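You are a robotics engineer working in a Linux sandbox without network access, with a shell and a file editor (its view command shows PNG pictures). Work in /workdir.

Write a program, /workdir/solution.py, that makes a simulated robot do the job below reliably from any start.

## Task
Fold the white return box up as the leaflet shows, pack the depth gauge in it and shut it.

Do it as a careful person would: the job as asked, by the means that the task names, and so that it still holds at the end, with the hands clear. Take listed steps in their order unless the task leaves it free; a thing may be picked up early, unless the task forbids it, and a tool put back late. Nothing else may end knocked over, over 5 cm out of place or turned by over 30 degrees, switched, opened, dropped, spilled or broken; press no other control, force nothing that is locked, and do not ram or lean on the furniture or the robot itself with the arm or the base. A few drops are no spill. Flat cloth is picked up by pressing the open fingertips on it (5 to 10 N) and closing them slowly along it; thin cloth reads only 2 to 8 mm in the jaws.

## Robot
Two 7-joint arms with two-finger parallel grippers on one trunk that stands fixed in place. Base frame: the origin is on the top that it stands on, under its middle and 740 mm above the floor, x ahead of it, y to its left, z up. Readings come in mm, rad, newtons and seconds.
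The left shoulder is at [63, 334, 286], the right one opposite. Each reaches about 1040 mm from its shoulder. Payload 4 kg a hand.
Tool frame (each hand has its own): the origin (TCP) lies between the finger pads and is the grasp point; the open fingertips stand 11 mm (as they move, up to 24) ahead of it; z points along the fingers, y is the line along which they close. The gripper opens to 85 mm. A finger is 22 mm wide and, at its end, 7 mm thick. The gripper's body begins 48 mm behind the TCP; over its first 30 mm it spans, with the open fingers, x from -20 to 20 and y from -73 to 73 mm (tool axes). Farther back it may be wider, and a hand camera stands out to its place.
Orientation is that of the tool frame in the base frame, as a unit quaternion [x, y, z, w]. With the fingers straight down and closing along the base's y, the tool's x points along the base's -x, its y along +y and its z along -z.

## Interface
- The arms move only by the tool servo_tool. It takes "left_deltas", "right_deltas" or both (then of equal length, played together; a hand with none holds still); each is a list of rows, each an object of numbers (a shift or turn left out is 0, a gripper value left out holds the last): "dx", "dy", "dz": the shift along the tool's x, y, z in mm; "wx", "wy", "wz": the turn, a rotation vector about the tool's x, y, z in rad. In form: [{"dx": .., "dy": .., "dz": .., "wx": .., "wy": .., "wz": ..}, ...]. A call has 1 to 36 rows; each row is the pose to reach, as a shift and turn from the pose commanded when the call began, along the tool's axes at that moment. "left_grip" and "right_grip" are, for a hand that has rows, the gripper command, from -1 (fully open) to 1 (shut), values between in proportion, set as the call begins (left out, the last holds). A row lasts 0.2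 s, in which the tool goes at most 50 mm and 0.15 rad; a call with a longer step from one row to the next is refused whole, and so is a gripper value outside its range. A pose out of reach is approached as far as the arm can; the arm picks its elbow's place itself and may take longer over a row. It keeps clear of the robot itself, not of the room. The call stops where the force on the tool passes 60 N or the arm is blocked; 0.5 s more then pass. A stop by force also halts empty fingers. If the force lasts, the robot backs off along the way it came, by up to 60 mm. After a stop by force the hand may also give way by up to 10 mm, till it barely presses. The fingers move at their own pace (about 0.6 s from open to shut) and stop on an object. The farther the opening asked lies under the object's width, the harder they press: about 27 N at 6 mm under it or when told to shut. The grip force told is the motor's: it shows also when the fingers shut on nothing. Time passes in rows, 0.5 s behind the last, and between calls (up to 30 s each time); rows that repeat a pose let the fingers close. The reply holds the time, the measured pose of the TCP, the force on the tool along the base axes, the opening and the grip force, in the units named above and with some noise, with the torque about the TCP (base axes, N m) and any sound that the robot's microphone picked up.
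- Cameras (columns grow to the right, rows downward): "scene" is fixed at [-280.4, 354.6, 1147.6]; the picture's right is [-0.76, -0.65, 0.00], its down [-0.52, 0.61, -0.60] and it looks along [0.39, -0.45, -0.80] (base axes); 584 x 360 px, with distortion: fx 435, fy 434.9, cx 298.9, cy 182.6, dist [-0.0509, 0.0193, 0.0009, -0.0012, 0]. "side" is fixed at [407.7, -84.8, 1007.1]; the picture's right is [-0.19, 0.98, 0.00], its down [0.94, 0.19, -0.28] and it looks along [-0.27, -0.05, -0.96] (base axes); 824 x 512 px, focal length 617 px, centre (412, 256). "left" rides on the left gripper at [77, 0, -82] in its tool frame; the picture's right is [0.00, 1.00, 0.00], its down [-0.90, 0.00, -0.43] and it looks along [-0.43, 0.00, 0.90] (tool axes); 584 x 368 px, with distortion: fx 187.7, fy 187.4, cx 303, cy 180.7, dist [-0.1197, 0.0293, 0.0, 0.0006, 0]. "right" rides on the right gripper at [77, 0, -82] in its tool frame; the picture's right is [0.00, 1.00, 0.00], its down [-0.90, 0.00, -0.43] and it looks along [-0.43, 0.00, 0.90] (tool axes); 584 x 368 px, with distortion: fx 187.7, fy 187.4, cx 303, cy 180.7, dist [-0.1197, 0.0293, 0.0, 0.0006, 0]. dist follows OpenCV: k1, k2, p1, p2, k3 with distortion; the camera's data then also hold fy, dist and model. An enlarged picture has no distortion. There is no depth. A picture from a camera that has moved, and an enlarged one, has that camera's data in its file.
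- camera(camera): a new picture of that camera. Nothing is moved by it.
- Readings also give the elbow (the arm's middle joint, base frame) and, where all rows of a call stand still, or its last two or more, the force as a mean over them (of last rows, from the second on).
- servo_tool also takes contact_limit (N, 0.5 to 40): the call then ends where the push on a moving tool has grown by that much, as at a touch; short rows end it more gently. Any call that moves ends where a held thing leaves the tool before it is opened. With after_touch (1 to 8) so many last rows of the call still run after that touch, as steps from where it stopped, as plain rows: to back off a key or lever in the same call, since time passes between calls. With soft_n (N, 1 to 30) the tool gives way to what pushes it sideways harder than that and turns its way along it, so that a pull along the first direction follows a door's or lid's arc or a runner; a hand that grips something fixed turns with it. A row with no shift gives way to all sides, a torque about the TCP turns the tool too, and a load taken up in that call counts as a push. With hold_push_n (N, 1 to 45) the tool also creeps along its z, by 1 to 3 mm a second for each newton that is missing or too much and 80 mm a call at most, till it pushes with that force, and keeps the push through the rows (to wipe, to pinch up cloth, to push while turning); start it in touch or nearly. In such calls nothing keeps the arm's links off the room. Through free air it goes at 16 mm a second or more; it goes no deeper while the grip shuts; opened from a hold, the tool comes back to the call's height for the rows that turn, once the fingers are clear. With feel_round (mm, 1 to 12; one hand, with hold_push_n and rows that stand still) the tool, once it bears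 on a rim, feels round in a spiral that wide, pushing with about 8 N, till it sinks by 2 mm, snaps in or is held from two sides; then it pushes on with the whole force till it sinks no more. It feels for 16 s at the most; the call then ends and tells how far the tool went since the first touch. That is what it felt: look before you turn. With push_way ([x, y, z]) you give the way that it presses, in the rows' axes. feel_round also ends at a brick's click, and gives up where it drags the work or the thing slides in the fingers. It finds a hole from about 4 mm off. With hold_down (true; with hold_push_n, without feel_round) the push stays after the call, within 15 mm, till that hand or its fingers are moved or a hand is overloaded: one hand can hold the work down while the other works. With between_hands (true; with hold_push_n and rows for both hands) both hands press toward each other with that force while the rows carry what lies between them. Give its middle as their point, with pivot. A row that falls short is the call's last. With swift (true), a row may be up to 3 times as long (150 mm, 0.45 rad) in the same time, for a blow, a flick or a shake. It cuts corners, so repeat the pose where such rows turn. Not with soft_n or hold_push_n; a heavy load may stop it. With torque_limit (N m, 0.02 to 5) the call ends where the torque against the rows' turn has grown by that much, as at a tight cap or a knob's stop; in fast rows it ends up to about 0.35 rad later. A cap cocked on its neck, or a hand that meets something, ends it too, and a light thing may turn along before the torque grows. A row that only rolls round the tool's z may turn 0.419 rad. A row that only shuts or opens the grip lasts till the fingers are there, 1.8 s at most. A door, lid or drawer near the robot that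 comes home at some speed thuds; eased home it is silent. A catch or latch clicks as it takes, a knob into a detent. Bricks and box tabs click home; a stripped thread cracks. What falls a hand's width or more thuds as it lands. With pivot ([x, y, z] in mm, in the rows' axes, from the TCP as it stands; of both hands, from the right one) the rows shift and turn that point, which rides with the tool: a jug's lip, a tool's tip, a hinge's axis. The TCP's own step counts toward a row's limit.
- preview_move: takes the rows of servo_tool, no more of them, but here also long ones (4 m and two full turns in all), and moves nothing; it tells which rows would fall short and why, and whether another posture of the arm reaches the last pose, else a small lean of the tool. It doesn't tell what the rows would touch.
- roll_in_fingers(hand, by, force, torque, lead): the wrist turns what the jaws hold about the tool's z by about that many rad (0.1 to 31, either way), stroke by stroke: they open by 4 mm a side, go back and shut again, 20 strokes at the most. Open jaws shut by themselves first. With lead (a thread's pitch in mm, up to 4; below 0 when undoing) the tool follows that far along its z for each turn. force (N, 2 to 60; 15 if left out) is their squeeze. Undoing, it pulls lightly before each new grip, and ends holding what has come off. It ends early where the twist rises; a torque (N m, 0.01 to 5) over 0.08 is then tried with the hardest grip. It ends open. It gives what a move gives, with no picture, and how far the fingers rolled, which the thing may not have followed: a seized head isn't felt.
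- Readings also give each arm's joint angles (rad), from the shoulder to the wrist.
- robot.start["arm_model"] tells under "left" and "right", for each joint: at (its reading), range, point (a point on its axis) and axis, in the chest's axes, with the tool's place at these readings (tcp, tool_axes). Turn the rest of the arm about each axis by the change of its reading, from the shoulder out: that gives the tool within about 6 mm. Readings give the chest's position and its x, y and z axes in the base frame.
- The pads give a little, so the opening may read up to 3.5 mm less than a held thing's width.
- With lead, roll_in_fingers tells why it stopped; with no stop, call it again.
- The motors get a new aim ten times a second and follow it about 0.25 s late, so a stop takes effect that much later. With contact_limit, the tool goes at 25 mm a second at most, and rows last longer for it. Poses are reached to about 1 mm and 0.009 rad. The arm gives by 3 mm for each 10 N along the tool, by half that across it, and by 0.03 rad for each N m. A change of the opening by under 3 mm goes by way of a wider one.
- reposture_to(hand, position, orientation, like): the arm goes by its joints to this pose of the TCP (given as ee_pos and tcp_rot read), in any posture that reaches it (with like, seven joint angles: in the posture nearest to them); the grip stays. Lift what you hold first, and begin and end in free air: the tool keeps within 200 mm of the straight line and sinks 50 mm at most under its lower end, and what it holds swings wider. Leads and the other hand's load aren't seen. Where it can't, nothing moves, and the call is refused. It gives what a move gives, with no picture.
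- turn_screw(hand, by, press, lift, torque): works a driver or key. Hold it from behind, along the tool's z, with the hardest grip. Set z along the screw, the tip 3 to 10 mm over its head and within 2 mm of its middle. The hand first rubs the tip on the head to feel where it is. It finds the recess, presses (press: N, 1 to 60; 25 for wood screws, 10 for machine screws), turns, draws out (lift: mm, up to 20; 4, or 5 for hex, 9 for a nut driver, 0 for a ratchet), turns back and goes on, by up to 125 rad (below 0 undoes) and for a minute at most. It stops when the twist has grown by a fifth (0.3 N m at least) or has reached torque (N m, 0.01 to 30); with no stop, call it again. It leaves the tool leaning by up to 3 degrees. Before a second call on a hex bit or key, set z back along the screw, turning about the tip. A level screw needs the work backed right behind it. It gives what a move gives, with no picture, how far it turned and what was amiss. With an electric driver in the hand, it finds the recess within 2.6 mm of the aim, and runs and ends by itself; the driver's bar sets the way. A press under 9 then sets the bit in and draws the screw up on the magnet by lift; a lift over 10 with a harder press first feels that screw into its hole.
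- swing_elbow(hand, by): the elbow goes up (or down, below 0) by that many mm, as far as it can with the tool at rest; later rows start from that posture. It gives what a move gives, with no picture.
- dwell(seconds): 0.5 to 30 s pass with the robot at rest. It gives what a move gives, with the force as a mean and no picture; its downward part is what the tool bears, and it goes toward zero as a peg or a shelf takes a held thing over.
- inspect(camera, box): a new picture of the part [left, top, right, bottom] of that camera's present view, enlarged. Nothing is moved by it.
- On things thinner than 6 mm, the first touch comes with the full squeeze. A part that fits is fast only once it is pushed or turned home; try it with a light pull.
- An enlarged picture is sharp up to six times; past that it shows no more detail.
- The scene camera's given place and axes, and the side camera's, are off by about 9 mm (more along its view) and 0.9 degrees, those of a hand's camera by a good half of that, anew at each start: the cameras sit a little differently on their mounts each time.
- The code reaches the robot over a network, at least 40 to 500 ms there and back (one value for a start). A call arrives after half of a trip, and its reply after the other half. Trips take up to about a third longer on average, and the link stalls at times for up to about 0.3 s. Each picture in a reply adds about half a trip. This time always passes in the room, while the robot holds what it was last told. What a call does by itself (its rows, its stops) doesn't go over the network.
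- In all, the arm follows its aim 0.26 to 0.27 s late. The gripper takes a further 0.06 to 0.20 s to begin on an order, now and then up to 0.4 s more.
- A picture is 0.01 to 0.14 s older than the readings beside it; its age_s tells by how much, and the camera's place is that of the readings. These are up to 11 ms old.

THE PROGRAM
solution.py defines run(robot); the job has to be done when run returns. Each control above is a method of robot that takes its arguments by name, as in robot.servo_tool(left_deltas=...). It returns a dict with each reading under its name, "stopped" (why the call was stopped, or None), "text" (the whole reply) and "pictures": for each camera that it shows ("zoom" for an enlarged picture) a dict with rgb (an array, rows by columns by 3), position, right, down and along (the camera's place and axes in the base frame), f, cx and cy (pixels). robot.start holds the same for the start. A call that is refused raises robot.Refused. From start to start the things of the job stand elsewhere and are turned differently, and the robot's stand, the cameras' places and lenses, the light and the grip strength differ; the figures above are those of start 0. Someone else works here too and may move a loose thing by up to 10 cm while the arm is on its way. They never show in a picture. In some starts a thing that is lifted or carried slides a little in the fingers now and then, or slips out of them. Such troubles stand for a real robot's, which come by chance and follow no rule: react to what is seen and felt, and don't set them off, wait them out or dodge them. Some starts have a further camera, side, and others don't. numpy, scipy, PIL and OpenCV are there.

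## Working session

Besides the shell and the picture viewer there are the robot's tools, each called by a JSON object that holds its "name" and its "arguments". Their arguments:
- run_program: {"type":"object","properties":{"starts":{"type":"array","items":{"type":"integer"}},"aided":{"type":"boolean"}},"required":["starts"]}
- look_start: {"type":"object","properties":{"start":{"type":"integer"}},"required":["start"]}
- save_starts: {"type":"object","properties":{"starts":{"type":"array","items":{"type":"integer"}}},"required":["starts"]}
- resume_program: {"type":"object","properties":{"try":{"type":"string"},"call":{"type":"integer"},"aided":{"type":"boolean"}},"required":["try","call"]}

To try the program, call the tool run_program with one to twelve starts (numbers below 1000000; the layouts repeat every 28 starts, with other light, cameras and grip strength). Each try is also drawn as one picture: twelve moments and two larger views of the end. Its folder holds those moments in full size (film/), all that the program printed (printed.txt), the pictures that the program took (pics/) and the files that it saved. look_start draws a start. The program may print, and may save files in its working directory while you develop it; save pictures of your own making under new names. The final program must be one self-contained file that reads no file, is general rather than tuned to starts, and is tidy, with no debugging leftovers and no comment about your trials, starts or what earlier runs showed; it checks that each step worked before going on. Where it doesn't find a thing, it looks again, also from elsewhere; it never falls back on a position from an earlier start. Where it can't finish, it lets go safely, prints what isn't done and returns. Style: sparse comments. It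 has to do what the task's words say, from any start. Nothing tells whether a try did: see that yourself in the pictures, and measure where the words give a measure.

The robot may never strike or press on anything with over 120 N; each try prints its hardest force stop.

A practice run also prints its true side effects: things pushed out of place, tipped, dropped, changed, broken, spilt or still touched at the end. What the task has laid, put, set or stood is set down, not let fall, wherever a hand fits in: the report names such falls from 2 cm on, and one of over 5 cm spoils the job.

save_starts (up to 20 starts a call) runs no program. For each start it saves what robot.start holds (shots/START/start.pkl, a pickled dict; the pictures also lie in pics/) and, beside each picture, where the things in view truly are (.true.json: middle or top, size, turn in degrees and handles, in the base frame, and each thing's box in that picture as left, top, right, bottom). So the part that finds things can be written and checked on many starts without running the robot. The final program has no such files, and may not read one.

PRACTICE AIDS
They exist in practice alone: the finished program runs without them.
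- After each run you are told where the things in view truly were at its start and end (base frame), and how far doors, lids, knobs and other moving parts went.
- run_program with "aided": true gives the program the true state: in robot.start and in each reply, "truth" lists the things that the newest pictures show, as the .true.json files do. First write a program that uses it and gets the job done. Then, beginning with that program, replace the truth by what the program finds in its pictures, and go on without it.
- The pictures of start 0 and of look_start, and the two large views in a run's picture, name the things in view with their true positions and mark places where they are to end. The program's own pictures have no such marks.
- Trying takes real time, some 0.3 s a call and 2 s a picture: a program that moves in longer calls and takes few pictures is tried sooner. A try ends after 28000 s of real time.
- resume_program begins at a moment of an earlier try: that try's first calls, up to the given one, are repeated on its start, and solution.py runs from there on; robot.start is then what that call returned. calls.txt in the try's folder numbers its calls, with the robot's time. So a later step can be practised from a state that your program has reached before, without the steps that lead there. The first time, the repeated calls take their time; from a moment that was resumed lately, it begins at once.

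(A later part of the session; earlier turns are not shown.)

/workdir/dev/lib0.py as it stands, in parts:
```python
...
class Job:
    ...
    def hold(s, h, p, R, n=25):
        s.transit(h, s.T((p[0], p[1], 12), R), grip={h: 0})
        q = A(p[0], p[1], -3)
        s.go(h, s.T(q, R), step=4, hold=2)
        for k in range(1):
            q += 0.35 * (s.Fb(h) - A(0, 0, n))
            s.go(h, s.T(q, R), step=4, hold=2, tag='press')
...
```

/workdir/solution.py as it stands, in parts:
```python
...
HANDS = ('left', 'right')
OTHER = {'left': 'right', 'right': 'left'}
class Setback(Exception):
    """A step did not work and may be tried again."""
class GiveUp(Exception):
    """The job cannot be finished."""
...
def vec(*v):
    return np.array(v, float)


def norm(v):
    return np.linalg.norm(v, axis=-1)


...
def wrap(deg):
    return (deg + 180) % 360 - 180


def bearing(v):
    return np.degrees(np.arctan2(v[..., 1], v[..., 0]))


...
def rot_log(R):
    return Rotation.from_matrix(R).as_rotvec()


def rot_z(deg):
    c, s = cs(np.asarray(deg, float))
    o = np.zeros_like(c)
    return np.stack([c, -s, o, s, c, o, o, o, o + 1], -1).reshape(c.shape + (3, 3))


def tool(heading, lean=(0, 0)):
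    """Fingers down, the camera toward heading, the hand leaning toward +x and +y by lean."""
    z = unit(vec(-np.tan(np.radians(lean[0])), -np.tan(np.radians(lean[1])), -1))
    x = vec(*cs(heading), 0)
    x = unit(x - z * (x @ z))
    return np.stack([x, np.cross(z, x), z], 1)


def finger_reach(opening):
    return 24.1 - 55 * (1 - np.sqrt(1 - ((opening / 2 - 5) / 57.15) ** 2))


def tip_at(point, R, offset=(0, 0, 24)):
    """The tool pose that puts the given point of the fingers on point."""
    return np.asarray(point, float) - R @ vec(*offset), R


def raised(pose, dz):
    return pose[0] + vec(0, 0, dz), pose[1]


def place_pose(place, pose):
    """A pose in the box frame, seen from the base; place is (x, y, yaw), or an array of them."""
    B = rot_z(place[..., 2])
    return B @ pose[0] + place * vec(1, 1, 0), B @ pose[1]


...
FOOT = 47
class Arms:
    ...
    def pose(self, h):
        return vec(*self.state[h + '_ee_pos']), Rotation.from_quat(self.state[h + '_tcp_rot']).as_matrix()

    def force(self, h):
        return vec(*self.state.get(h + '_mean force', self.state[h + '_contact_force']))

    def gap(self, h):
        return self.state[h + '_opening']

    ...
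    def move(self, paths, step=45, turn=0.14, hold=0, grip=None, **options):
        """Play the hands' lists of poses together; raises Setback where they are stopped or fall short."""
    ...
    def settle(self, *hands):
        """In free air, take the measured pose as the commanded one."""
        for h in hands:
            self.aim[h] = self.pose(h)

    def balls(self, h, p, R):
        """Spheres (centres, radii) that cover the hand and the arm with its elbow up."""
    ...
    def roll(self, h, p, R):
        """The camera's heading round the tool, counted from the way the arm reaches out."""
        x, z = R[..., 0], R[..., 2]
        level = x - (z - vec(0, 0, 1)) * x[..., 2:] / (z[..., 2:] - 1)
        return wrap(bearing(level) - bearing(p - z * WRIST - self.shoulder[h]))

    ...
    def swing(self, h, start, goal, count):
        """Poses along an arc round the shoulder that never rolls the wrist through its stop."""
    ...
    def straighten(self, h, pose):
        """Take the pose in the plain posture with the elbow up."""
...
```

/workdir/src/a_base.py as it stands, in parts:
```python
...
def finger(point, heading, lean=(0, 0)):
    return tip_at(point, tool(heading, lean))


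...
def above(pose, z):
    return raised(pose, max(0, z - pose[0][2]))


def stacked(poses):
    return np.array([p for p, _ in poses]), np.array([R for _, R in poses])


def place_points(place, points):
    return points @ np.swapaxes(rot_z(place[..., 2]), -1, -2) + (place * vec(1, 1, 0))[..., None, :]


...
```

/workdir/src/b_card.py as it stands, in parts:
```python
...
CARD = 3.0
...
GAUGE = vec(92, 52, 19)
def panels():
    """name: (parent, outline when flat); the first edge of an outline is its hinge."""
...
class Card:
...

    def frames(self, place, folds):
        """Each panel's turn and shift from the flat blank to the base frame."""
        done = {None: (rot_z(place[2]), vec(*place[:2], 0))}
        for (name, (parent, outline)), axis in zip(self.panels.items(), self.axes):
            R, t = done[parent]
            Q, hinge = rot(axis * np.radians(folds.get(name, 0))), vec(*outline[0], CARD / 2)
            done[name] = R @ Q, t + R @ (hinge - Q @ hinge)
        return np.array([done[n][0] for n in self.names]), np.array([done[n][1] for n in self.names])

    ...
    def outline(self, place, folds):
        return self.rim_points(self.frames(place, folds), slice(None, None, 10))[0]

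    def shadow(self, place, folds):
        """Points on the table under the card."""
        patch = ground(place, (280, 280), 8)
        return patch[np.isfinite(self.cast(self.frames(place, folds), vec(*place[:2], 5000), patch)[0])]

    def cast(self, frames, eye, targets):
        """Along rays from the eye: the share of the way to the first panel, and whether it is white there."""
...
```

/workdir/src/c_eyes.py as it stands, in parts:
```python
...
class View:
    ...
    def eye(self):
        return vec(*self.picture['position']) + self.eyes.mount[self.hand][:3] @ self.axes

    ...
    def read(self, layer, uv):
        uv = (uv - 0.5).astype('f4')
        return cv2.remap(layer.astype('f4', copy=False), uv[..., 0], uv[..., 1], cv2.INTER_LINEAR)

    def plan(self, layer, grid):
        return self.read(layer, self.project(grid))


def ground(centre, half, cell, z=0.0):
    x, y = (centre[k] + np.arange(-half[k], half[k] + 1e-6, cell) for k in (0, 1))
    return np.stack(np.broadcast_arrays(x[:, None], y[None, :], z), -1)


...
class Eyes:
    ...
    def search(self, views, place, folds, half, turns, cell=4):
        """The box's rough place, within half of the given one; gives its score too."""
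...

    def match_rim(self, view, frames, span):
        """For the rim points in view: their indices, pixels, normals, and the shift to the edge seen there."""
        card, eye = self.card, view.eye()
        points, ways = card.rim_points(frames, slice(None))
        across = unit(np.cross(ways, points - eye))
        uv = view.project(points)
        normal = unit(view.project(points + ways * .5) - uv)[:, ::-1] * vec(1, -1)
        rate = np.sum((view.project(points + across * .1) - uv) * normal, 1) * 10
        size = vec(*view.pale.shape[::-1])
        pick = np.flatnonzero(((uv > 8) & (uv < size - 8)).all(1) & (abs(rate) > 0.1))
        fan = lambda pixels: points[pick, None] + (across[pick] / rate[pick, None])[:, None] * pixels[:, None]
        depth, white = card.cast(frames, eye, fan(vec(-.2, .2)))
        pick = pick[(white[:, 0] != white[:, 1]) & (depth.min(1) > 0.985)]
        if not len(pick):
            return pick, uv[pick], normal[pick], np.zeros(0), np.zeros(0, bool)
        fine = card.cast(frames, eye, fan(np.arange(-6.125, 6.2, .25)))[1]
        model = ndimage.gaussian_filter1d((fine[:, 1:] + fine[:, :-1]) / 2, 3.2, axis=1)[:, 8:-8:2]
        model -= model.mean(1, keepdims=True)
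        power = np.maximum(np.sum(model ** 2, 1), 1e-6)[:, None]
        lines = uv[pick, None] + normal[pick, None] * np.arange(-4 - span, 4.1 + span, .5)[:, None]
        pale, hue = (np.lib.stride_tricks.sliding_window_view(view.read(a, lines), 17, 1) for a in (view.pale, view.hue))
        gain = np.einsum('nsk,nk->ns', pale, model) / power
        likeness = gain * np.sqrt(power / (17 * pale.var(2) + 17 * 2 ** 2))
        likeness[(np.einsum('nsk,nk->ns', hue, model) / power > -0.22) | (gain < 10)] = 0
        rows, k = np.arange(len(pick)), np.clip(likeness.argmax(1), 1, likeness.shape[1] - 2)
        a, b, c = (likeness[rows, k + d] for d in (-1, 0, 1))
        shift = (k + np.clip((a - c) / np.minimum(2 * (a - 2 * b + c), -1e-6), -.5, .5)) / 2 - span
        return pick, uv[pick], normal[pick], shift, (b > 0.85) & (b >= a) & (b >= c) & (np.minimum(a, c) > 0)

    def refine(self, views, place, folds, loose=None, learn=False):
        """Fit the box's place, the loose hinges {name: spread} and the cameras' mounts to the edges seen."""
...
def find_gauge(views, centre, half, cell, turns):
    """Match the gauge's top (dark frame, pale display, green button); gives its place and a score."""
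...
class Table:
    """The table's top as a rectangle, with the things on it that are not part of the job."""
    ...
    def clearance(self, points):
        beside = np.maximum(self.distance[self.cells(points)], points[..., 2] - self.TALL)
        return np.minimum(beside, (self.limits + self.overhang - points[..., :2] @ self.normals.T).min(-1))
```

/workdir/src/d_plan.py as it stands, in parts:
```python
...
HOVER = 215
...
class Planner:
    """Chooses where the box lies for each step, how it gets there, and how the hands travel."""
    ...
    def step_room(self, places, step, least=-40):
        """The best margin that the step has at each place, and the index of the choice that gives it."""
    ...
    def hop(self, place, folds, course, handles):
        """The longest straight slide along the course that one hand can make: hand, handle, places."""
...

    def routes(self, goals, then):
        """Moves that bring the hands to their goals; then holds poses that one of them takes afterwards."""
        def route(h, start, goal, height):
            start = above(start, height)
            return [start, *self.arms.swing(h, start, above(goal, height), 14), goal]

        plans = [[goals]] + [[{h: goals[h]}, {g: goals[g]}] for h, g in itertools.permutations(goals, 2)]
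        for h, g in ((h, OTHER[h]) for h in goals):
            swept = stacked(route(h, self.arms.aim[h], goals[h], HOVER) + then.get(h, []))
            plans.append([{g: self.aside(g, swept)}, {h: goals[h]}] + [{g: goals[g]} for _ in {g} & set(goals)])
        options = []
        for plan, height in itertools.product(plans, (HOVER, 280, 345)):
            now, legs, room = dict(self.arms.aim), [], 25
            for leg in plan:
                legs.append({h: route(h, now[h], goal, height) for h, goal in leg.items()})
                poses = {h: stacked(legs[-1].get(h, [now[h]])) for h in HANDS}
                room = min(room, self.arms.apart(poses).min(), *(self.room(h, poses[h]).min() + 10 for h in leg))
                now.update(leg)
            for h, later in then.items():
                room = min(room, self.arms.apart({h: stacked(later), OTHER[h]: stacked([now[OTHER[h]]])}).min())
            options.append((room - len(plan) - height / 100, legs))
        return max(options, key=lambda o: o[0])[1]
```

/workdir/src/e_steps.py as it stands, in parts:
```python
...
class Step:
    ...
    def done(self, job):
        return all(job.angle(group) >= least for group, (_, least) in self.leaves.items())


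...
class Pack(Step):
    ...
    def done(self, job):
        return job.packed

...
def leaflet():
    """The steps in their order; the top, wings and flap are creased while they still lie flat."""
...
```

```bash
cd /workdir; cat > src/f_job.py <<'EOF'


# ---------------------------------------------------------------- the job

GRASP_Z = 22


class Job:
    def __init__(self, robot):
        self.robot, self.arms = robot, Arms(robot)
        self.eyes = Eyes(self.arms)
        self.card = self.eyes.card
        self.place = self.gauge = self.planner = None
        self.folds, self.packed, self.calibrated = {}, False, False

    # ---- moving in the box frame

    def at(self, pose):
        return place_pose(self.place, pose)

    def local(self, h):
        B, (p, R) = rot_z(self.place[2]).T, self.arms.aim[h]
        return B @ (p - vec(*self.place[:2], 0)), B @ R

    def angle(self, hinges):
        return sum(self.folds.get(name, 0) for name in hinges)

    def push(self, h):
        return rot_z(self.place[2]).T @ self.arms.force(h)

    def sunk(self, h, pose):
        return self.local(h)[0] - pose[0]

    def go(self, h, poses, opening=None, **options):
        self.arms.move({h: [self.at(p) for p in poses]}, grip=None if opening is None else {h: opening}, **options)

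    def lower(self, h, pose):
        """Come down on the pose from above, slowly at the end."""
        start, near = self.local(h), raised(pose, 30)
        self.go(h, [above(pose, max(start[0][2], near[0][2])), near])
        self.go(h, [pose], step=8, hold=2)
        self.arms.settle(h)

    def press(self, h, pose, force):
        self.lower(h, raised(pose, 9))
        self.go(h, [raised(pose, -6)], step=4, hold=2)
        push = self.push(h)
        if push[2] < 2:
            raise Setback('the hand found nothing to press on')
        self.go(h, [(raised(pose, -6)[0] + 0.35 * (push - vec(0, 0, force)), pose[1])], step=4, hold=2)

    def travel(self, goals, grip=None, then=None, alone=False):
        self.arms.opening.update(grip or {})
        for leg in self.planner.routes(goals, then or {}, alone):
            self.arms.move(leg, hold=2)
            self.arms.settle(*leg)

    def rise(self, *hands):
        for h in hands:
            for _ in range(3):
                try:
                    if self.arms.aim[h][0][2] < HOVER - 30:
                        self.arms.move({h: [above(self.arms.aim[h], HOVER)]}, step=30, hold=2)
                        self.arms.settle(h)
                except Setback:
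                    pass

    # ---- looking

    def survey(self):
        """Raise the hands, then find the table, the blank and the gauge."""
        arms, outward = self.arms, {'left': 1, 'right': -1}
        for z, reach in ((315, 900), (380, 480)):
            ups = {}
            for h, (p, R) in arms.aim.items():
                S = arms.shoulder[h]
                ups[h] = [(vec(*(S + (p - S) * min(1, reach / norm((p - S)[:2])))[:2], max(z, p[2])), R)]
            try:
                arms.move(ups)
            except Setback:
                pass
        for h in sorted(HANDS, key=lambda h: -outward[h] * arms.aim[h][0][1]):
            arms.straighten(h, (vec(410, 220 * outward[h], 390), tool(0)))
        views = []
        for x, heading in ((410, 0), (290, -90), (350, 70), (330, -40)):
            arms.move({h: arms.swing(h, arms.aim[h], (vec(x, 220 * k, 390), tool(heading * k)), 8) for h, k in outward.items()}, hold=2)
            arms.settle(*HANDS)
            views += [self.eyes.look(h) for h in HANDS]
            if len(views) < 4:
                continue
            everything = views + [self.eyes.look('scene')]
            place, score = self.eyes.search(views, vec(350, 0, 0), {}, 450, range(0, 360, 5), cell=6)
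            self.gauge, likeness = find_gauge(everything, (300, 0), 760, 4, range(0, 360, 12))
            if score > 0.3 and likeness > 0.65:
                self.place = self.eyes.refine(views, place, {}, learn=True).place
                covered = np.r_[self.card.shadow(self.place, {}), ground(self.gauge, (48, 48), 8).reshape(-1, 3)]
                self.planner = Planner(arms, self.card, Table(everything, covered, arms.feet))
                return
        raise GiveUp('the blank and the gauge were not both found')

    def viewpoints(self, h, target, z=HOVER):
        """Poses above the target with room for the hand, in the order of their roll."""
        out = bearing(target[:2] - self.arms.shoulder[h][:2])
        poses = [(vec(*target[:2], z), tool(out + roll)) for roll in range(-140, 141, 20)]
        return [p for p in poses if self.planner.room(h, p) > 5]

    def calibrate(self):
        """Views of the flat blank with the wrists rolled far round tell how the cameras sit on the hands."""
        views = []
        for h in HANDS:
            poses = self.viewpoints(h, self.at((vec(0, 30, 0), np.eye(3)))[0])
            for k in sorted({0, len(poses) // 2, len(poses) - 1}) if poses else ():
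                self.travel({h: poses[k]}, {h: 85})
                views.append(self.eyes.look(h))
        if self.eyes.bare(views, self.place, self.folds) < 0.06:
            self.place = self.eyes.refine(views, self.place, self.folds, learn=True).place
            self.calibrated = True

    def look(self, hinges=None, near=False):
        """Find the box again from where the hands are, and measure the given groups of hinges."""
        views = [self.eyes.look(h) for h in HANDS]
        for retry in range(4):
            if self.eyes_on(views, hinges or {}, near, wide=retry > 0):
                break
            if near:
                raise Setback('the box is not where it was')
            h = sorted(HANDS, key=lambda h: norm(self.arms.shoulder[h][:2] - self.place[:2]))[retry % 2]
            poses = self.viewpoints(h, self.place, 300)
            if poses:
                self.travel({h: poses[len(poses) * (retry + 1) // 5]})
            views = [self.eyes.look(h) for h in HANDS]
        else:
            raise GiveUp('the box was lost from sight')
        if not self.packed and not near:
            gauge, likeness = find_gauge(views, self.gauge, 180, 3, range(0, 360, 10))
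            if likeness > 0.75:
                self.gauge = gauge

    def eyes_on(self, views, hinges, near, wide):
        place, folds = self.place, dict(self.folds)
        if not near:
            found = self.eyes.search(views, place, folds, 250 if wide else 130, range(-180, 180, 4) if wide else range(-42, 43, 3))[0]
            if self.eyes.bare(views, found, folds) < self.eyes.bare(views, place, folds) - 0.01:
                place = found
        for group, usual in hinges.items():
            folds.update(self.eyes.scan(views, place, folds, group, usual))
        fit = self.eyes.refine(views, place, folds, {name: 5 for name, angle in folds.items() if angle > 5})
        if fit.count < 40 or self.eyes.bare(views, fit.place, fit.folds) > 0.05:
            return False
        self.place, self.folds = fit.place, fit.folds
        return True

    # ---- the gauge

    def gauge_near(self, points, gap):
        return not self.packed and norm(points[..., :2] - self.gauge[:2]).min() < 53 + gap

    def carry_plan(self, endings):
        """The hand, its grasp and its way with the gauge to the best of the endings."""
        rim, options = self.card.outline(self.place, self.folds), []
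        for h, flip, lift in itertools.product(HANDS, (0, 180), (12, 46)):
            grasp = vec(*self.gauge[:2], GRASP_Z), tool(self.gauge[2] + flip)
            start, tall = raised(grasp, lift), np.r_[rim[rim[:, 2] > lift - 3], [(9e3, 0, 0)]]
            base = min(self.planner.room(h, grasp), self.planner.room(h, raised(grasp, 100)), 25)
            for rank, ending in enumerate(endings):
                way = [start] + self.arms.swing(h, start, raised(ending[0], start[0][2] - ending[0][0][2]), 14)
                poses = stacked(way)
                centres, radii = self.arms.balls(h, *poses)
                room = min(base, self.planner.room(h, stacked(way + ending)).min(),
                           norm(poses[0][3:, None, :2] - tall[:, :2]).min() - 60,
                           (norm(centres[3:, 1:7, None] - rim) - radii[1:7, None]).min(),
                           self.planner.table.inside(poses[0]).min() + 10,
                           norm(poses[0][3:, None, :2] - self.arms.feet).min() - FOOT - 60)
                length = norm(np.diff(poses[0], axis=0)).sum() + 60 * norm(rot_log(start[1].T @ ending[0][1]))
                options.append((room - lift / 4 - length / 100 - rank / 10, h, grasp, way + ending))
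        return max(options, key=lambda o: o[0])[1:]

    def carry_gauge(self, endings):
        arms = self.arms
        h, grasp, way = self.carry_plan(endings)
        self.travel({h: above(grasp, HOVER)}, {h: 80}, then={h: [grasp] + way})
        for z, half in ((HOVER, 200), (110, 80)):
            arms.move({h: [above(grasp, z)]}, hold=2)
            arms.settle(h)
            view, before = self.eyes.look(h), self.gauge
            rough, likeness = find_gauge([view], before, half, 3, range(0, 360, 10))
            if likeness < 0.6:
                self.seek_gauge()
                raise Setback('the gauge was not where it had been')
            self.gauge = find_gauge([view], rough, 76, 1, rough[2] + np.arange(-8, 9, 2))[0]
            turn = wrap(self.gauge[2] - before[2])
            if norm(self.gauge[:2] - before[:2]) > 30 or abs(turn) > 20:
                raise Setback('the gauge has been moved')
            grasp = vec(*self.gauge[:2], GRASP_Z), rot_z(turn) @ grasp[1]
        arms.move({h: [raised(grasp, 35), grasp]}, step=8, hold=1)
        try:
            arms.move({h: [grasp]}, grip={h: 42}, hold=4)
            self.holding(h)
            arms.move({h: [raised(grasp, way[0][0][2] - GRASP_Z)]}, step=10)
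            for part in (way[1:8], way[8:15], way[15:-1]):
                if part:
                    arms.move({h: part}, step=25, turn=.1, hold=1)
                    self.holding(h)
            arms.move({h: way[-1:]}, step=6, hold=2)
        finally:
            self.set_down(h)
        self.gauge = vec(*way[-1][0][:2], self.gauge[2] + bearing(way[-1][1][:, 0]) - bearing(grasp[1][:, 0]))

    def holding(self, h):
        if abs(self.arms.gap(h) - GAUGE[1]) > 6:
            raise Setback('the gauge is not in the fingers')

    def set_down(self, h):
        """Open the hand, having lowered what it still holds until that touches."""
        arms = self.arms
        p, R = arms.aim[h]
        if abs(arms.gap(h) - GAUGE[1]) < 6 and p[2] > GRASP_Z + 5:
            try:
                arms.move({h: [(vec(*p[:2], GRASP_Z), R)]}, step=4, contact_limit=5)
            except Setback:
                pass
        self.gauge = vec(*p[:2], self.gauge[2])
        arms.move({h: [arms.aim[h]]}, grip={h: 66}, hold=3)
        self.rise(h)

    def seek_gauge(self):
        for h, shift in itertools.product(HANDS, (0, 1, 2)):
            poses = self.viewpoints(h, self.gauge + (self.place - self.gauge) * shift / 2, 300)
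            if poses:
                self.travel({h: poses[len(poses) * (shift + 1) // 4]}, {h: 85})
                gauge, likeness = find_gauge([self.eyes.look(h)], self.gauge, 500, 4, range(0, 360, 12))
                if likeness > 0.65:
                    self.gauge = gauge
                    return
        raise GiveUp('the gauge was lost from sight')

    def park_gauge(self, places):
        """Set the gauge down well away from where the box is to go."""
        spots = ground((250, 0), (350, 700), 50, GRASP_Z + 0.5).reshape(-1, 3)
        table = self.planner.table
        room = np.min([norm(spots[:, None, :2] - places[:, :2]).min(1) - 330, table.inside(spots) - 50, table.clearance(spots) - 110,
                       norm(spots[:, None, :2] - self.arms.feet).min(1) - FOOT - 110], 0)
        reach = np.max([self.planner.room(h, (spots, np.array([tool(a) for a in bearing(spots - S)])))
                        for h, S in self.arms.shoulder.items()], 0)
        worth = np.minimum(np.minimum(room, 3 * reach), 60) - norm(spots[:, :2] - self.gauge[:2]) / 12
        ends = [(spot, tool(a)) for spot in spots[np.argsort(-worth)[:40:4]] for a in (-90, 0, 90)]
        self.carry_gauge([[raised(end, 12), end] for end in ends])
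        self.look()

    # ---- the box

    def slide(self, course):
        """Move the box one straight stretch along the course: by its front wall if that stands, else by its floor."""
        walled = self.angle(['front']) > 75
        if walled:
            handles = [finger((0, -58, 14), heading) for heading in (0, 180)]
        else:
            handles = [tip_at((0, 0, CARD), tool(heading), (0, 0, finger_reach(85))) for heading in (0, 90, 180, 270)]
        h, handle, line = self.planner.hop(self.place, self.folds, course, handles)
        before, change = self.place, line[-1] - line[0]
        self.travel({h: above(self.at(handle), HOVER)}, {h: 36 if walled else 85}, then={h: [place_pose(p, handle) for p in line]})
        self.look()
        if norm(self.place - before) > 20 or self.gauge_near(place_points(line, self.card.outline(vec(0, 0, 0), self.folds)), 0):
            return
        try:
            if walled:
                self.lower(h, handle)
                self.go(h, [handle], 0, hold=3)
            else:
                self.press(h, handle, 11)
            held, line = self.local(h), self.place + np.linspace(0, 1, 16)[:, None] * change
            self.arms.move({h: [place_pose(p, held) for p in line[1:]]}, step=16, turn=.1, hold=2)
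            self.place = line[-1]
        finally:
            self.arms.move({h: [self.arms.aim[h]]}, grip={h: 36 if walled else 85}, hold=2)
            self.rise(h)
        self.look()

    def arrange(self, steps):
        """Get the box to where both hands can do the first step, with the gauge out of the way."""
        step, goal, hops = steps[0], None, 0
        for _ in range(16):
            room, choice = self.planner.step_room(self.place[None], step)
            h, stance = step.choices[choice[0]]
            there = goal is not None and norm(wrap(self.planner.grid[goal] - self.place) * (1, 1, 3)) < 8
            stay = room[0] > (12 if hops else 4) or there or hops > 3 and room[0] > 0
            if stay:
                course = self.place[None]
            else:
                goal = goal or self.planner.goal(self.place, steps)
                course = np.r_[[self.place], self.planner.course(self.place, self.folds, goal)]
            needed = np.r_[self.card.outline(vec(0, 0, 0), self.folds), [p for p, _ in stance.work + stance.hold]]
            if not (stay and isinstance(step, Pack)) and self.gauge_near(place_points(course, needed), 25):
                self.park_gauge(course)
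            elif not stay:
                self.slide(course[1:])
                hops += 1
            elif not self.calibrated and not any(self.folds.values()):
                self.calibrate()
                self.look()
            else:
                return h, stance
        raise Setback('the box could not be brought to a good place')

    def attempt(self, steps):
        step = steps[0]
        h, stance = self.arrange(steps)
        g = OTHER[h]
        if stance.hold:
            before = self.place
            self.travel({h: above(self.at(stance.work[0]), HOVER), g: above(self.at(stance.hold[0]), HOVER)}, {h: step.opening, g: 0})
            self.look()
            if norm(self.place - before) > 12:
                raise Setback('the box has been moved')
            self.press(g, stance.hold[0], step.force)
            self.look(near=True)
        step.act(self, h, stance.way)
        self.rise(h, g)

    def do(self, steps):
        step = steps[0]
        for _ in range(5):
            try:
                self.attempt(steps)
            except Setback as why:
                print(f'{step.name}: {why}')
                self.let_go()
            if isinstance(step, Pack):
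                self.look()
                inside = rot_z(self.place[2]).T @ vec(*(self.gauge - self.place)[:2], 0)
                self.packed = abs(inside[0]) < 35 and abs(inside[1]) < 30
            else:
                self.look({group: usual for group, (usual, _) in step.leaves.items()})
            if step.done(self):
                return
        raise GiveUp(f'{step.name} did not work')

    def let_go(self):
        for h in HANDS:
            if 2 < self.arms.gap(h) < 30:
                self.arms.move({h: [self.arms.aim[h]]}, grip={h: 36}, hold=3)
        self.rise(*HANDS)


def run(robot):
    job, steps = Job(robot), leaflet()
    try:
        job.survey()
        while steps:
            job.do(steps)
            steps.pop(0)
        print('The box is folded, packed and shut.')
    except (GiveUp, Setback, robot.Refused) as why:
        job.let_go()
        print(f'Stopped: {why}. Not done: {", ".join(step.name for step in steps)}.')
EOF
python3 - <<'EOF'
s=open('/workdir/src/d_plan.py').read()
s=s.replace("def routes(self, goals, then):","def routes(self, goals, then, alone):")
s=s.replace("for h, g in ((h, OTHER[h]) for h in goals):","for h, g in ((h, OTHER[h]) for h in goals if not alone):")
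open('/workdir/src/d_plan.py','w').write(s)
s=open('/workdir/src/c_eyes.py').read()
s=s.replace('''    def match_rim(self''','''    def bare(self, views, place, folds):
        """The share of the card's outline in the pictures that shows the table instead."""
        frames, patch, wood, seen = self.card.frames(place, folds), ground(place, (300, 300), 5), 0, 1
        for v in views:
            mask = ndimage.binary_erosion(np.isfinite(self.card.cast(frames, v.eye(), patch)[0]))
            wood += np.sum(v.plan(v.wood, patch)[mask] > 0.8)
            seen += np.sum(v.plan(v.wood + v.white, patch)[mask] > 0.8)
        return wood / seen

    def scan(self, views, place, folds, group, usual):
        """The angles, shared evenly by the group of hinges, at which their panels best match the pictures."""
        moved, options = np.isin(self.card.owner, self.card.hanging_on(group[0])), []
        for total in np.arange(0, usual + 26, 5):
            angles = {name: total / len(group) for name in group}
            frames = self.card.frames(place, {**folds, **angles})
            found = [self.match_rim(v, frames, 3, moved) for v in views]
            options.append((sum(np.sum(good * (1 - abs(shift) / 5)) for *_, shift, good in found), -abs(total - usual), angles))
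        return max(options, key=lambda o: o[:2])[2]

    def match_rim(self''')
s=s.replace("def match_rim(self, view, frames, span):","def match_rim(self, view, frames, span, among=True):")
s=s.replace("& (abs(rate) > 0.1))","& (abs(rate) > 0.1) & among)")
open('/workdir/src/c_eyes.py','w').write(s)
s=open('/workdir/src/b_card.py').read()
s=s.replace('''    def frames(self''','''    def hanging_on(self, hinge):
        return [self.names.index(hinge)] + [i for n, (parent, _) in self.panels.items() if parent == hinge for i in self.hanging_on(n)]

    def frames(self''')
open('/workdir/src/b_card.py','w').write(s)
EOF
cat > src/z_debug.py <<'EOF'


# ---- development only
import time, pickle, traceback
np.set_printoptions(precision=1, suppress=True, linewidth=220)
NAMES = {'front wall': 'front', 'wall top': 'top', 'inner wall': 'inner', 'back wall': 'back', 'lid flap': 'flap', 'left lid wing': 'left wing', 'right lid wing': 'right wing'}
TRUTH, LOG, COUNT = {}, [], [0]
short = lambda n: ''.join(w[0] for w in n.split()) if ' ' in n else n[:3]
def _wrap(cls, name):
    def deco(f):
        old = getattr(cls, name); setattr(cls, name, lambda self, *a, **k: f(old, self, *a, **k))
    return deco
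@_wrap(Arms, 'note')
def _(old, self, r):
    t = r.get('truth')
    for x in (t['things'] if isinstance(t, dict) else t or []):
        n = x['name'].replace('white return box', '').strip(); TRUTH[NAMES.get(n, n)] = dict(x, t=self.state['time'])
    if r.get('heard'): print('   heard', r['heard'])
    if r.get('stopped'): print('   stopped', r['stopped'][:110], [self.force(h) for h in HANDS])
    if 'out of reach' in r.get('text', ''): print('   REACH', [l[:260] for l in r['text'].split('\n') if 'out of reach' in l])
    return old(self, r)
@_wrap(Eyes, 'look')
def _(old, self, h):
    v = old(self, h); COUNT[0] += 1; v.index = COUNT[0]; return v
def true_state():
    if '' not in TRUTH: return None, {}
    return vec(*TRUTH['']['centre'][:2], TRUTH['']['yaw']), {k: v['now'] for k, v in TRUTH.items() if 'now' in v}
@_wrap(Job, 'eyes_on')
def _(old, self, views, hinges, near, wide):
    before = self.place.copy(), dict(self.folds); t = time.process_time()
    ok = old(self, views, hinges, near, wide); tp, tf = true_state()
    LOG.append(dict(views=[(v.index, v.hand) for v in views], before=before, hinges=hinges, near=near, wide=wide, ok=ok, place=self.place, folds=dict(self.folds), truth=(tp, tf), gauge=TRUTH.get('depth gauge'),
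                    mount=dict(self.eyes.mount), certainty=self.eyes.certainty, brown=dict(self.eyes.brown), time=self.arms.state['time'], poses={h: self.arms.pose(h) for h in HANDS}, gaps={h: self.arms.gap(h) for h in HANDS}))
    pickle.dump(LOG, open('log.pkl', 'wb'))
    if tp is None:
        if hinges or not ok: print('   look', len(LOG) - 1, ok, self.place, {short(n): round(self.folds.get(n, 0)) for g in hinges for n in g})
        return ok
    e = wrap(self.place - tp); bad = {short(n): (round(self.folds.get(n, 0)), round(a)) for n, a in tf.items() if abs(self.folds.get(n, 0) - a) > 10 or any(n in g for g in hinges)}
    if hinges or not ok or abs(e).max() > 1.6 or bad: print('   look', len(LOG) - 1, 'near' if near else '', '' if ok else 'FAILED', 'err', e, str(bad).replace("'", ''), 'tilt %d' % TRUTH['']['tilt'] if TRUTH['']['tilt'] else '')
    if CHEAT:
        self.folds.update({n: a for n, a in tf.items() if abs(self.folds.get(n, 0) - a) > 6})
        if abs(e).max() > 2.5: self.place = tp
        return True
    return ok
@_wrap(Job, 'arrange')
def _(old, self, steps):
    h, st = old(self, steps); r, k = self.planner.step_room(self.place[None], steps[0])
    print('%s t=%.0f at %s %s%d room %.0f' % (steps[0].name.upper(), self.arms.state['time'], self.place.round(), h[0], k[0], r[0])); return h, st
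@_wrap(Job, 'slide')
def _(old, self, course):
    a = self.place; old(self, course); print('  slide', a.round(), '->', self.place.round(), 'goal', course[-1])
@_wrap(Job, 'carry_gauge')
def _(old, self, e):
    a = self.gauge; old(self, e); print('  gauge', a.round(), '->', self.gauge.round())
@_wrap(Job, 'calibrate')
def _(old, self):
    old(self); print('  calibrated', self.calibrated, self.eyes.mount['left'], self.eyes.mount['right'])
@_wrap(Job, 'do')
def _(old, self, steps):
    pickle.dump(dict(LOG[-1] if LOG else {}, table=self.planner.table.__dict__), open('state_%02d.pkl' % (len(leaflet()) - len(steps)), 'wb'))
    old(self, steps)
_run = run
def run(robot):
    t = time.time()
    try: _run(robot)
    except Exception: print(traceback.format_exc()[-900:])
    print('real %.0f cpu %.0f' % (time.time() - t, time.process_time()))
CHEAT = True
EOF
cat src/[a-f]_*.py src/z_debug.py > solution.py; python3 -c "import solution"
```

```text
(no output)
```

{"name": "run_program", "arguments": {"starts": [2,20,24], "aided": true}}

```text
start 2: the program ran to its end; ended at 29 s after 11 calls; force stops 0; side effects: none; picture: runs/050_start2/film.png
truly, at the start (base frame, mm): white return box middle [101.0, -92.0, 2.0], turned 57.0 degrees; depth gauge middle [252.0, 84.0, 10.0], turned -45.0 degrees; white return box inside top [100.0, -91.0, 3.0], turned 57.0 degrees; white return box right front ear middle [225.0, -53.0, 2.0], turned to -0.0 degrees (shut 90.0, open 0.0)
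truly, at the end (base frame, mm): white return box middle [101.0, -92.0, 2.0], turned 57.0 degrees; depth gauge middle [252.0, 84.0, 10.0], turned -45.0 degrees; white return box inside top [100.0, -91.0, 3.0], turned 57.0 degrees; white return box inner wall middle [207.0, -162.0, 2.0], turned to 0.0 degrees (shut 90.0, open 0.0); white return box wall top middle [188.0, -150.0, 2.0], turned to -0.0 degrees (shut 90.0, open 0.0); white return box front wall middle [169.0, -137.0, 2.0], turned to -0.0 degrees (shut 90.0, open 0.0); white return box left front ear middle [115.0, -222.0, 2.0], turned to -0.0 degrees (shut 90.0, open 0.0); white return box right front ear middle [225.0, -53.0, 2.0], turned to -0.0 degrees (shut 90.0, open 0.0)
truly, parts that move: white return box right front ear turns from 90 (shut) to 0 (open) degrees: -0 at the start, -0 to -0 on the way, -0 at the end; white return box inner wall turns from 90 (shut) to 0 (open) degrees: 0 at the start, 0 to 0 on the way, 0 at the end; white return box wall top turns from 90 (shut) to 0 (open) degrees: -0 at the start, -0 to -0 on the way, -0 at the end; white return box front wall turns from 90 (shut) to 0 (open) degrees: -0 at the start, -0 to -0 on the way, -0 at the end; white return box left front ear turns from 90 (shut) to 0 (open) degrees: -0 at the start, -0 to -0 on the way, -0 at the end
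n run
    try: _run(robot)
         ~~~~^^^^^^^
  File "solution.py", line 1347, in run
    job.survey()
    ~~~~~~~~~~^^
  File "solution.py", line 1091, in survey
    place, score = self.eyes.search(views, vec(350, 0, 0), {}, 450, range(0, 360, 5), cell=6)
                   ~~~~~~~~~~~~~~~~^^^^^^^^^^^^^^^^^^^^^^^^^^^^^^^^^^^^^^^^^^^^^^^^^^^^^^^^^^
  File "solution.py", line 428, in search
    layers = [v.plan(v.white - v.wood, grid) / 2 / len(views) for v in views]
              ~~~~~~^^^^^^^^^^^^^^^^^^^^^^^^
  File "solution.py", line 385, in plan
    return self.read(layer, self.project(grid))
                            ~~~~~~~~~~~~^^^^^^
  File "solution.py", line 374, in project
    k1, k2, p1, p2, k3 = c.get('dist') or [0] * 5
                         ^^^^^^^^^^^^^^^^^^^^^^^^
ValueError: The truth value of an array with more than one element is ambiguous. Use a.any() or a.all()

real 19 cpu 2

start 20: the program ran to its end; ended at 28 s after 11 calls; force stops 0; side effects: none; picture: runs/050_start20/film.png
truly, at the start (base frame, mm): white return box middle [494.0, 324.0, 2.0], turned 138.0 degrees; depth gauge middle [735.0, 380.0, 10.0], turned 127.0 degrees; white return box inside top [492.0, 323.0, 3.0], turned 138.0 degrees; leaflet middle [299.0, 518.0, 133.0], turned 27.0 degrees; white return box right front ear middle [474.0, 453.0, 2.0], turned to -0.0 degrees (shut 90.0, open 0.0); white return box lid flap middle [340.0, 154.0, 2.0], turned to 0.0 degrees (shut 90.0, open 0.0); white return box left lid wing middle [455.0, 144.0, 2.0], turned to 0.0 degrees (shut 90.0, open 0.0); white return box right side middle [418.0, 392.0, 2.0], turned to 0.0 degrees (shut 90.0, open 0.0); white return box lid middle [388.0, 207.0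, 2.0], turned to -0.0 degrees (shut 90.0, open 0.0); white return box wall top middle [563.0, 401.0, 2.0], turned to -0.0 degrees (shut 90.0, open 0.0); white return box right back ear middle [365.0, 332.0, 2.0], turned to 0.0 degrees (shut 90.0, open 0.0); white return box front wall middle [548.0, 384.0, 2.0], turned to -0.0 degrees (shut 90.0, open 0.0); white return box inner wall middle [578.0, 418.0, 2.0], turned to 0.0 degrees (shut 90.0, open 0.0); white return box left back ear middle [515.0, 197.0, 2.0], turned to 0.0 degrees (shut 90.0, open 0.0); white return box back wall middle [439.0, 264.0, 2.0], turned to -0.0 degrees (shut 90.0, open 0.0); white return box right lid wing middle [319.0, 266.0, 2.0], turned to 0.0 degrees (shut 90.0, open 0.0)
truly, at the end (base frame, mm): white return box middle [494.0, 324.0, 2.0], turned 138.0 degrees; depth gauge middle [735.0, 380.0, 10.0], turned 127.0 degrees; white return box inside top [492.0, 323.0, 3.0], turned 138.0 degrees; white return box right lid wing middle [319.0, 266.0, 2.0], turned to 0.0 degrees (shut 90.0, open 0.0); white return box lid flap middle [340.0, 154.0, 2.0], turned to 0.0 degrees (shut 90.0, open 0.0); white return box lid middle [388.0, 207.0, 2.0], turned to -0.0 degrees (shut 90.0, open 0.0); white return box right back ear middle [365.0, 332.0, 2.0], turned to 0.0 degrees (shut 90.0, open 0.0); white return box back wall middle [439.0, 264.0, 2.0], turned to -0.0 degrees (shut 90.0, open 0.0); leaflet middle [299.0, 518.0, 133.0], turned 27.0 degrees; white return box left lid wing middle [455.0, 144.0, 2.0], turned to 0.0 degrees (shut 90.0, open 0.0); white return box right side middle [418.0, 392.0, 2.0], turned to 0.0 degrees (shut 90.0, open 0.0); white return box left back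 ear middle [515.0, 197.0, 2.0], turned to 0.0 degrees (shut 90.0, open 0.0)
truly, parts that move: white return box right front ear turns from 90 (shut) to 0 (open) degrees: -0 at the start, -0 to -0 on the way, -0 at the end; white return box lid flap turns from 90 (shut) to 0 (open) degrees: 0 at the start, 0 to 0 on the way, 0 at the end; white return box left lid wing turns from 90 (shut) to 0 (open) degrees: 0 at the start, 0 to 0 on the way, 0 at the end; white return box right side turns from 90 (shut) to 0 (open) degrees: 0 at the start, 0 to 0 on the way, 0 at the end; white return box lid turns from 90 (shut) to 0 (open) degrees: -0 at the start, -0 to -0 on the way, -0 at the end; white return box wall top turns from 90 (shut) to 0 (open) degrees: -0 at the start, -0 to -0 on the way, -0 at the end; white return box right back ear turns from 90 (shut) to 0 (open) degrees: 0 at the start, 0 to 0 on the way, 0 at the end; white return box front wall turns from 90 (shut) to 0 (open) degrees: -0 at the start, -0 to -0 on the way, -0 at the end
n run
    try: _run(robot)
         ~~~~^^^^^^^
  File "solution.py", line 1347, in run
    job.survey()
    ~~~~~~~~~~^^
  File "solution.py", line 1091, in survey
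    place, score = self.eyes.search(views, vec(350, 0, 0), {}, 450, range(0, 360, 5), cell=6)
                   ~~~~~~~~~~~~~~~~^^^^^^^^^^^^^^^^^^^^^^^^^^^^^^^^^^^^^^^^^^^^^^^^^^^^^^^^^^
  File "solution.py", line 428, in search
    layers = [v.plan(v.white - v.wood, grid) / 2 / len(views) for v in views]
              ~~~~~~^^^^^^^^^^^^^^^^^^^^^^^^
  File "solution.py", line 385, in plan
    return self.read(layer, self.project(grid))
                            ~~~~~~~~~~~~^^^^^^
  File "solution.py", line 374, in project
    k1, k2, p1, p2, k3 = c.get('dist') or [0] * 5
                         ^^^^^^^^^^^^^^^^^^^^^^^^
ValueError: The truth value of an array with more than one element is ambiguous. Use a.any() or a.all()

real 19 cpu 1

start 24: the program ran to its end; ended at 26 s after 11 calls; force stops 0; side effects: none; picture: runs/050_start24/film.png
truly, at the start (base frame, mm): white return box middle [196.0, -158.0, 2.0], turned 33.0 degrees; depth gauge middle [259.0, 37.0, 10.0], turned -77.0 degrees; white return box inside top [195.0, -156.0, 3.0], turned 33.0 degrees; white return box right front ear middle [325.0, -172.0, 2.0], turned to -0.0 degrees (shut 90.0, open 0.0); white return box right side middle [281.0, -103.0, 2.0], turned to 0.0 degrees (shut 90.0, open 0.0); white return box right back ear middle [236.0, -35.0, 2.0], turned to 0.0 degrees (shut 90.0, open 0.0)
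truly, at the end (base frame, mm): white return box middle [196.0, -158.0, 2.0], turned 33.0 degrees; depth gauge middle [259.0, 37.0, 10.0], turned -77.0 degrees; white return box inside top [195.0, -156.0, 3.0], turned 33.0 degrees; white return box wall top middle [252.0, -245.0, 2.0], turned to -0.0 degrees (shut 90.0, open 0.0); white return box front wall middle [240.0, -226.0, 2.0], turned to -0.0 degrees (shut 90.0, open 0.0); white return box inner wall middle [265.0, -264.0, 2.0], turned to -0.0 degrees (shut 90.0, open 0.0); white return box right front ear middle [325.0, -172.0, 2.0], turned to -0.0 degrees (shut 90.0, open 0.0); white return box right side middle [281.0, -103.0, 2.0], turned to 0.0 degrees (shut 90.0, open 0.0); white return box left front ear middle [156.0, -282.0, 2.0], turned to -0.0 degrees (shut 90.0, open 0.0); white return box left side middle [111.0, -213.0, 2.0], turned to 0.0 degrees (shut 90.0, open 0.0); white return box back wall middle [151.0, -90.0, 2.0], turned to -0.0 degrees (shut 90.0, open 0.0); white return box right back ear middle [236.0, -35.0, 2.0], turned to 0.0 degrees (shut 90.0, open 0.0); white return box right lid wing middle [185.0, 26.0, 2.0], turned to 0.0 degrees (shut 90.0, open 0.0)
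truly, parts that move: white return box right front ear turns from 90 (shut) to 0 (open) degrees: -0 at the start, -0 to -0 on the way, -0 at the end; white return box right side turns from 90 (shut) to 0 (open) degrees: 0 at the start, 0 to 0 on the way, 0 at the end; white return box right back ear turns from 90 (shut) to 0 (open) degrees: 0 at the start, 0 to 0 on the way, 0 at the end; white return box inner wall turns from 90 (shut) to 0 (open) degrees: -0 at the start, -0 to -0 on the way, -0 at the end; white return box wall top turns from 90 (shut) to 0 (open) degrees: -0 at the start, -0 to -0 on the way, -0 at the end; white return box front wall turns from 90 (shut) to 0 (open) degrees: -0 at the start, -0 to -0 on the way, -0 at the end; white return box left front ear turns from 90 (shut) to 0 (open) degrees: -0 at the start, -0 to -0 on the way, -0 at the end; white return box left side turns from 90 (shut) to 0 (open) degrees: 0 at the start, 0 to 0 on the way, 0 at the end
n run
    try: _run(robot)
         ~~~~^^^^^^^
  File "solution.py", line 1347, in run
    job.survey()
    ~~~~~~~~~~^^
  File "solution.py", line 1091, in survey
    place, score = self.eyes.search(views, vec(350, 0, 0), {}, 450, range(0, 360, 5), cell=6)
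                   ~~~~~~~~~~~~~~~~^^^^^^^^^^^^^^^^^^^^^^^^^^^^^^^^^^^^^^^^^^^^^^^^^^^^^^^^^^
  File "solution.py", line 428, in search
    layers = [v.plan(v.white - v.wood, grid) / 2 / len(views) for v in views]
              ~~~~~~^^^^^^^^^^^^^^^^^^^^^^^^
  File "solution.py", line 385, in plan
    return self.read(layer, self.project(grid))
                            ~~~~~~~~~~~~^^^^^^
  File "solution.py", line 374, in project
    k1, k2, p1, p2, k3 = c.get('dist') or [0] * 5
                         ^^^^^^^^^^^^^^^^^^^^^^^^
ValueError: The truth value of an array with more than one element is ambiguous. Use a.any() or a.all()

real 17 cpu 2
```

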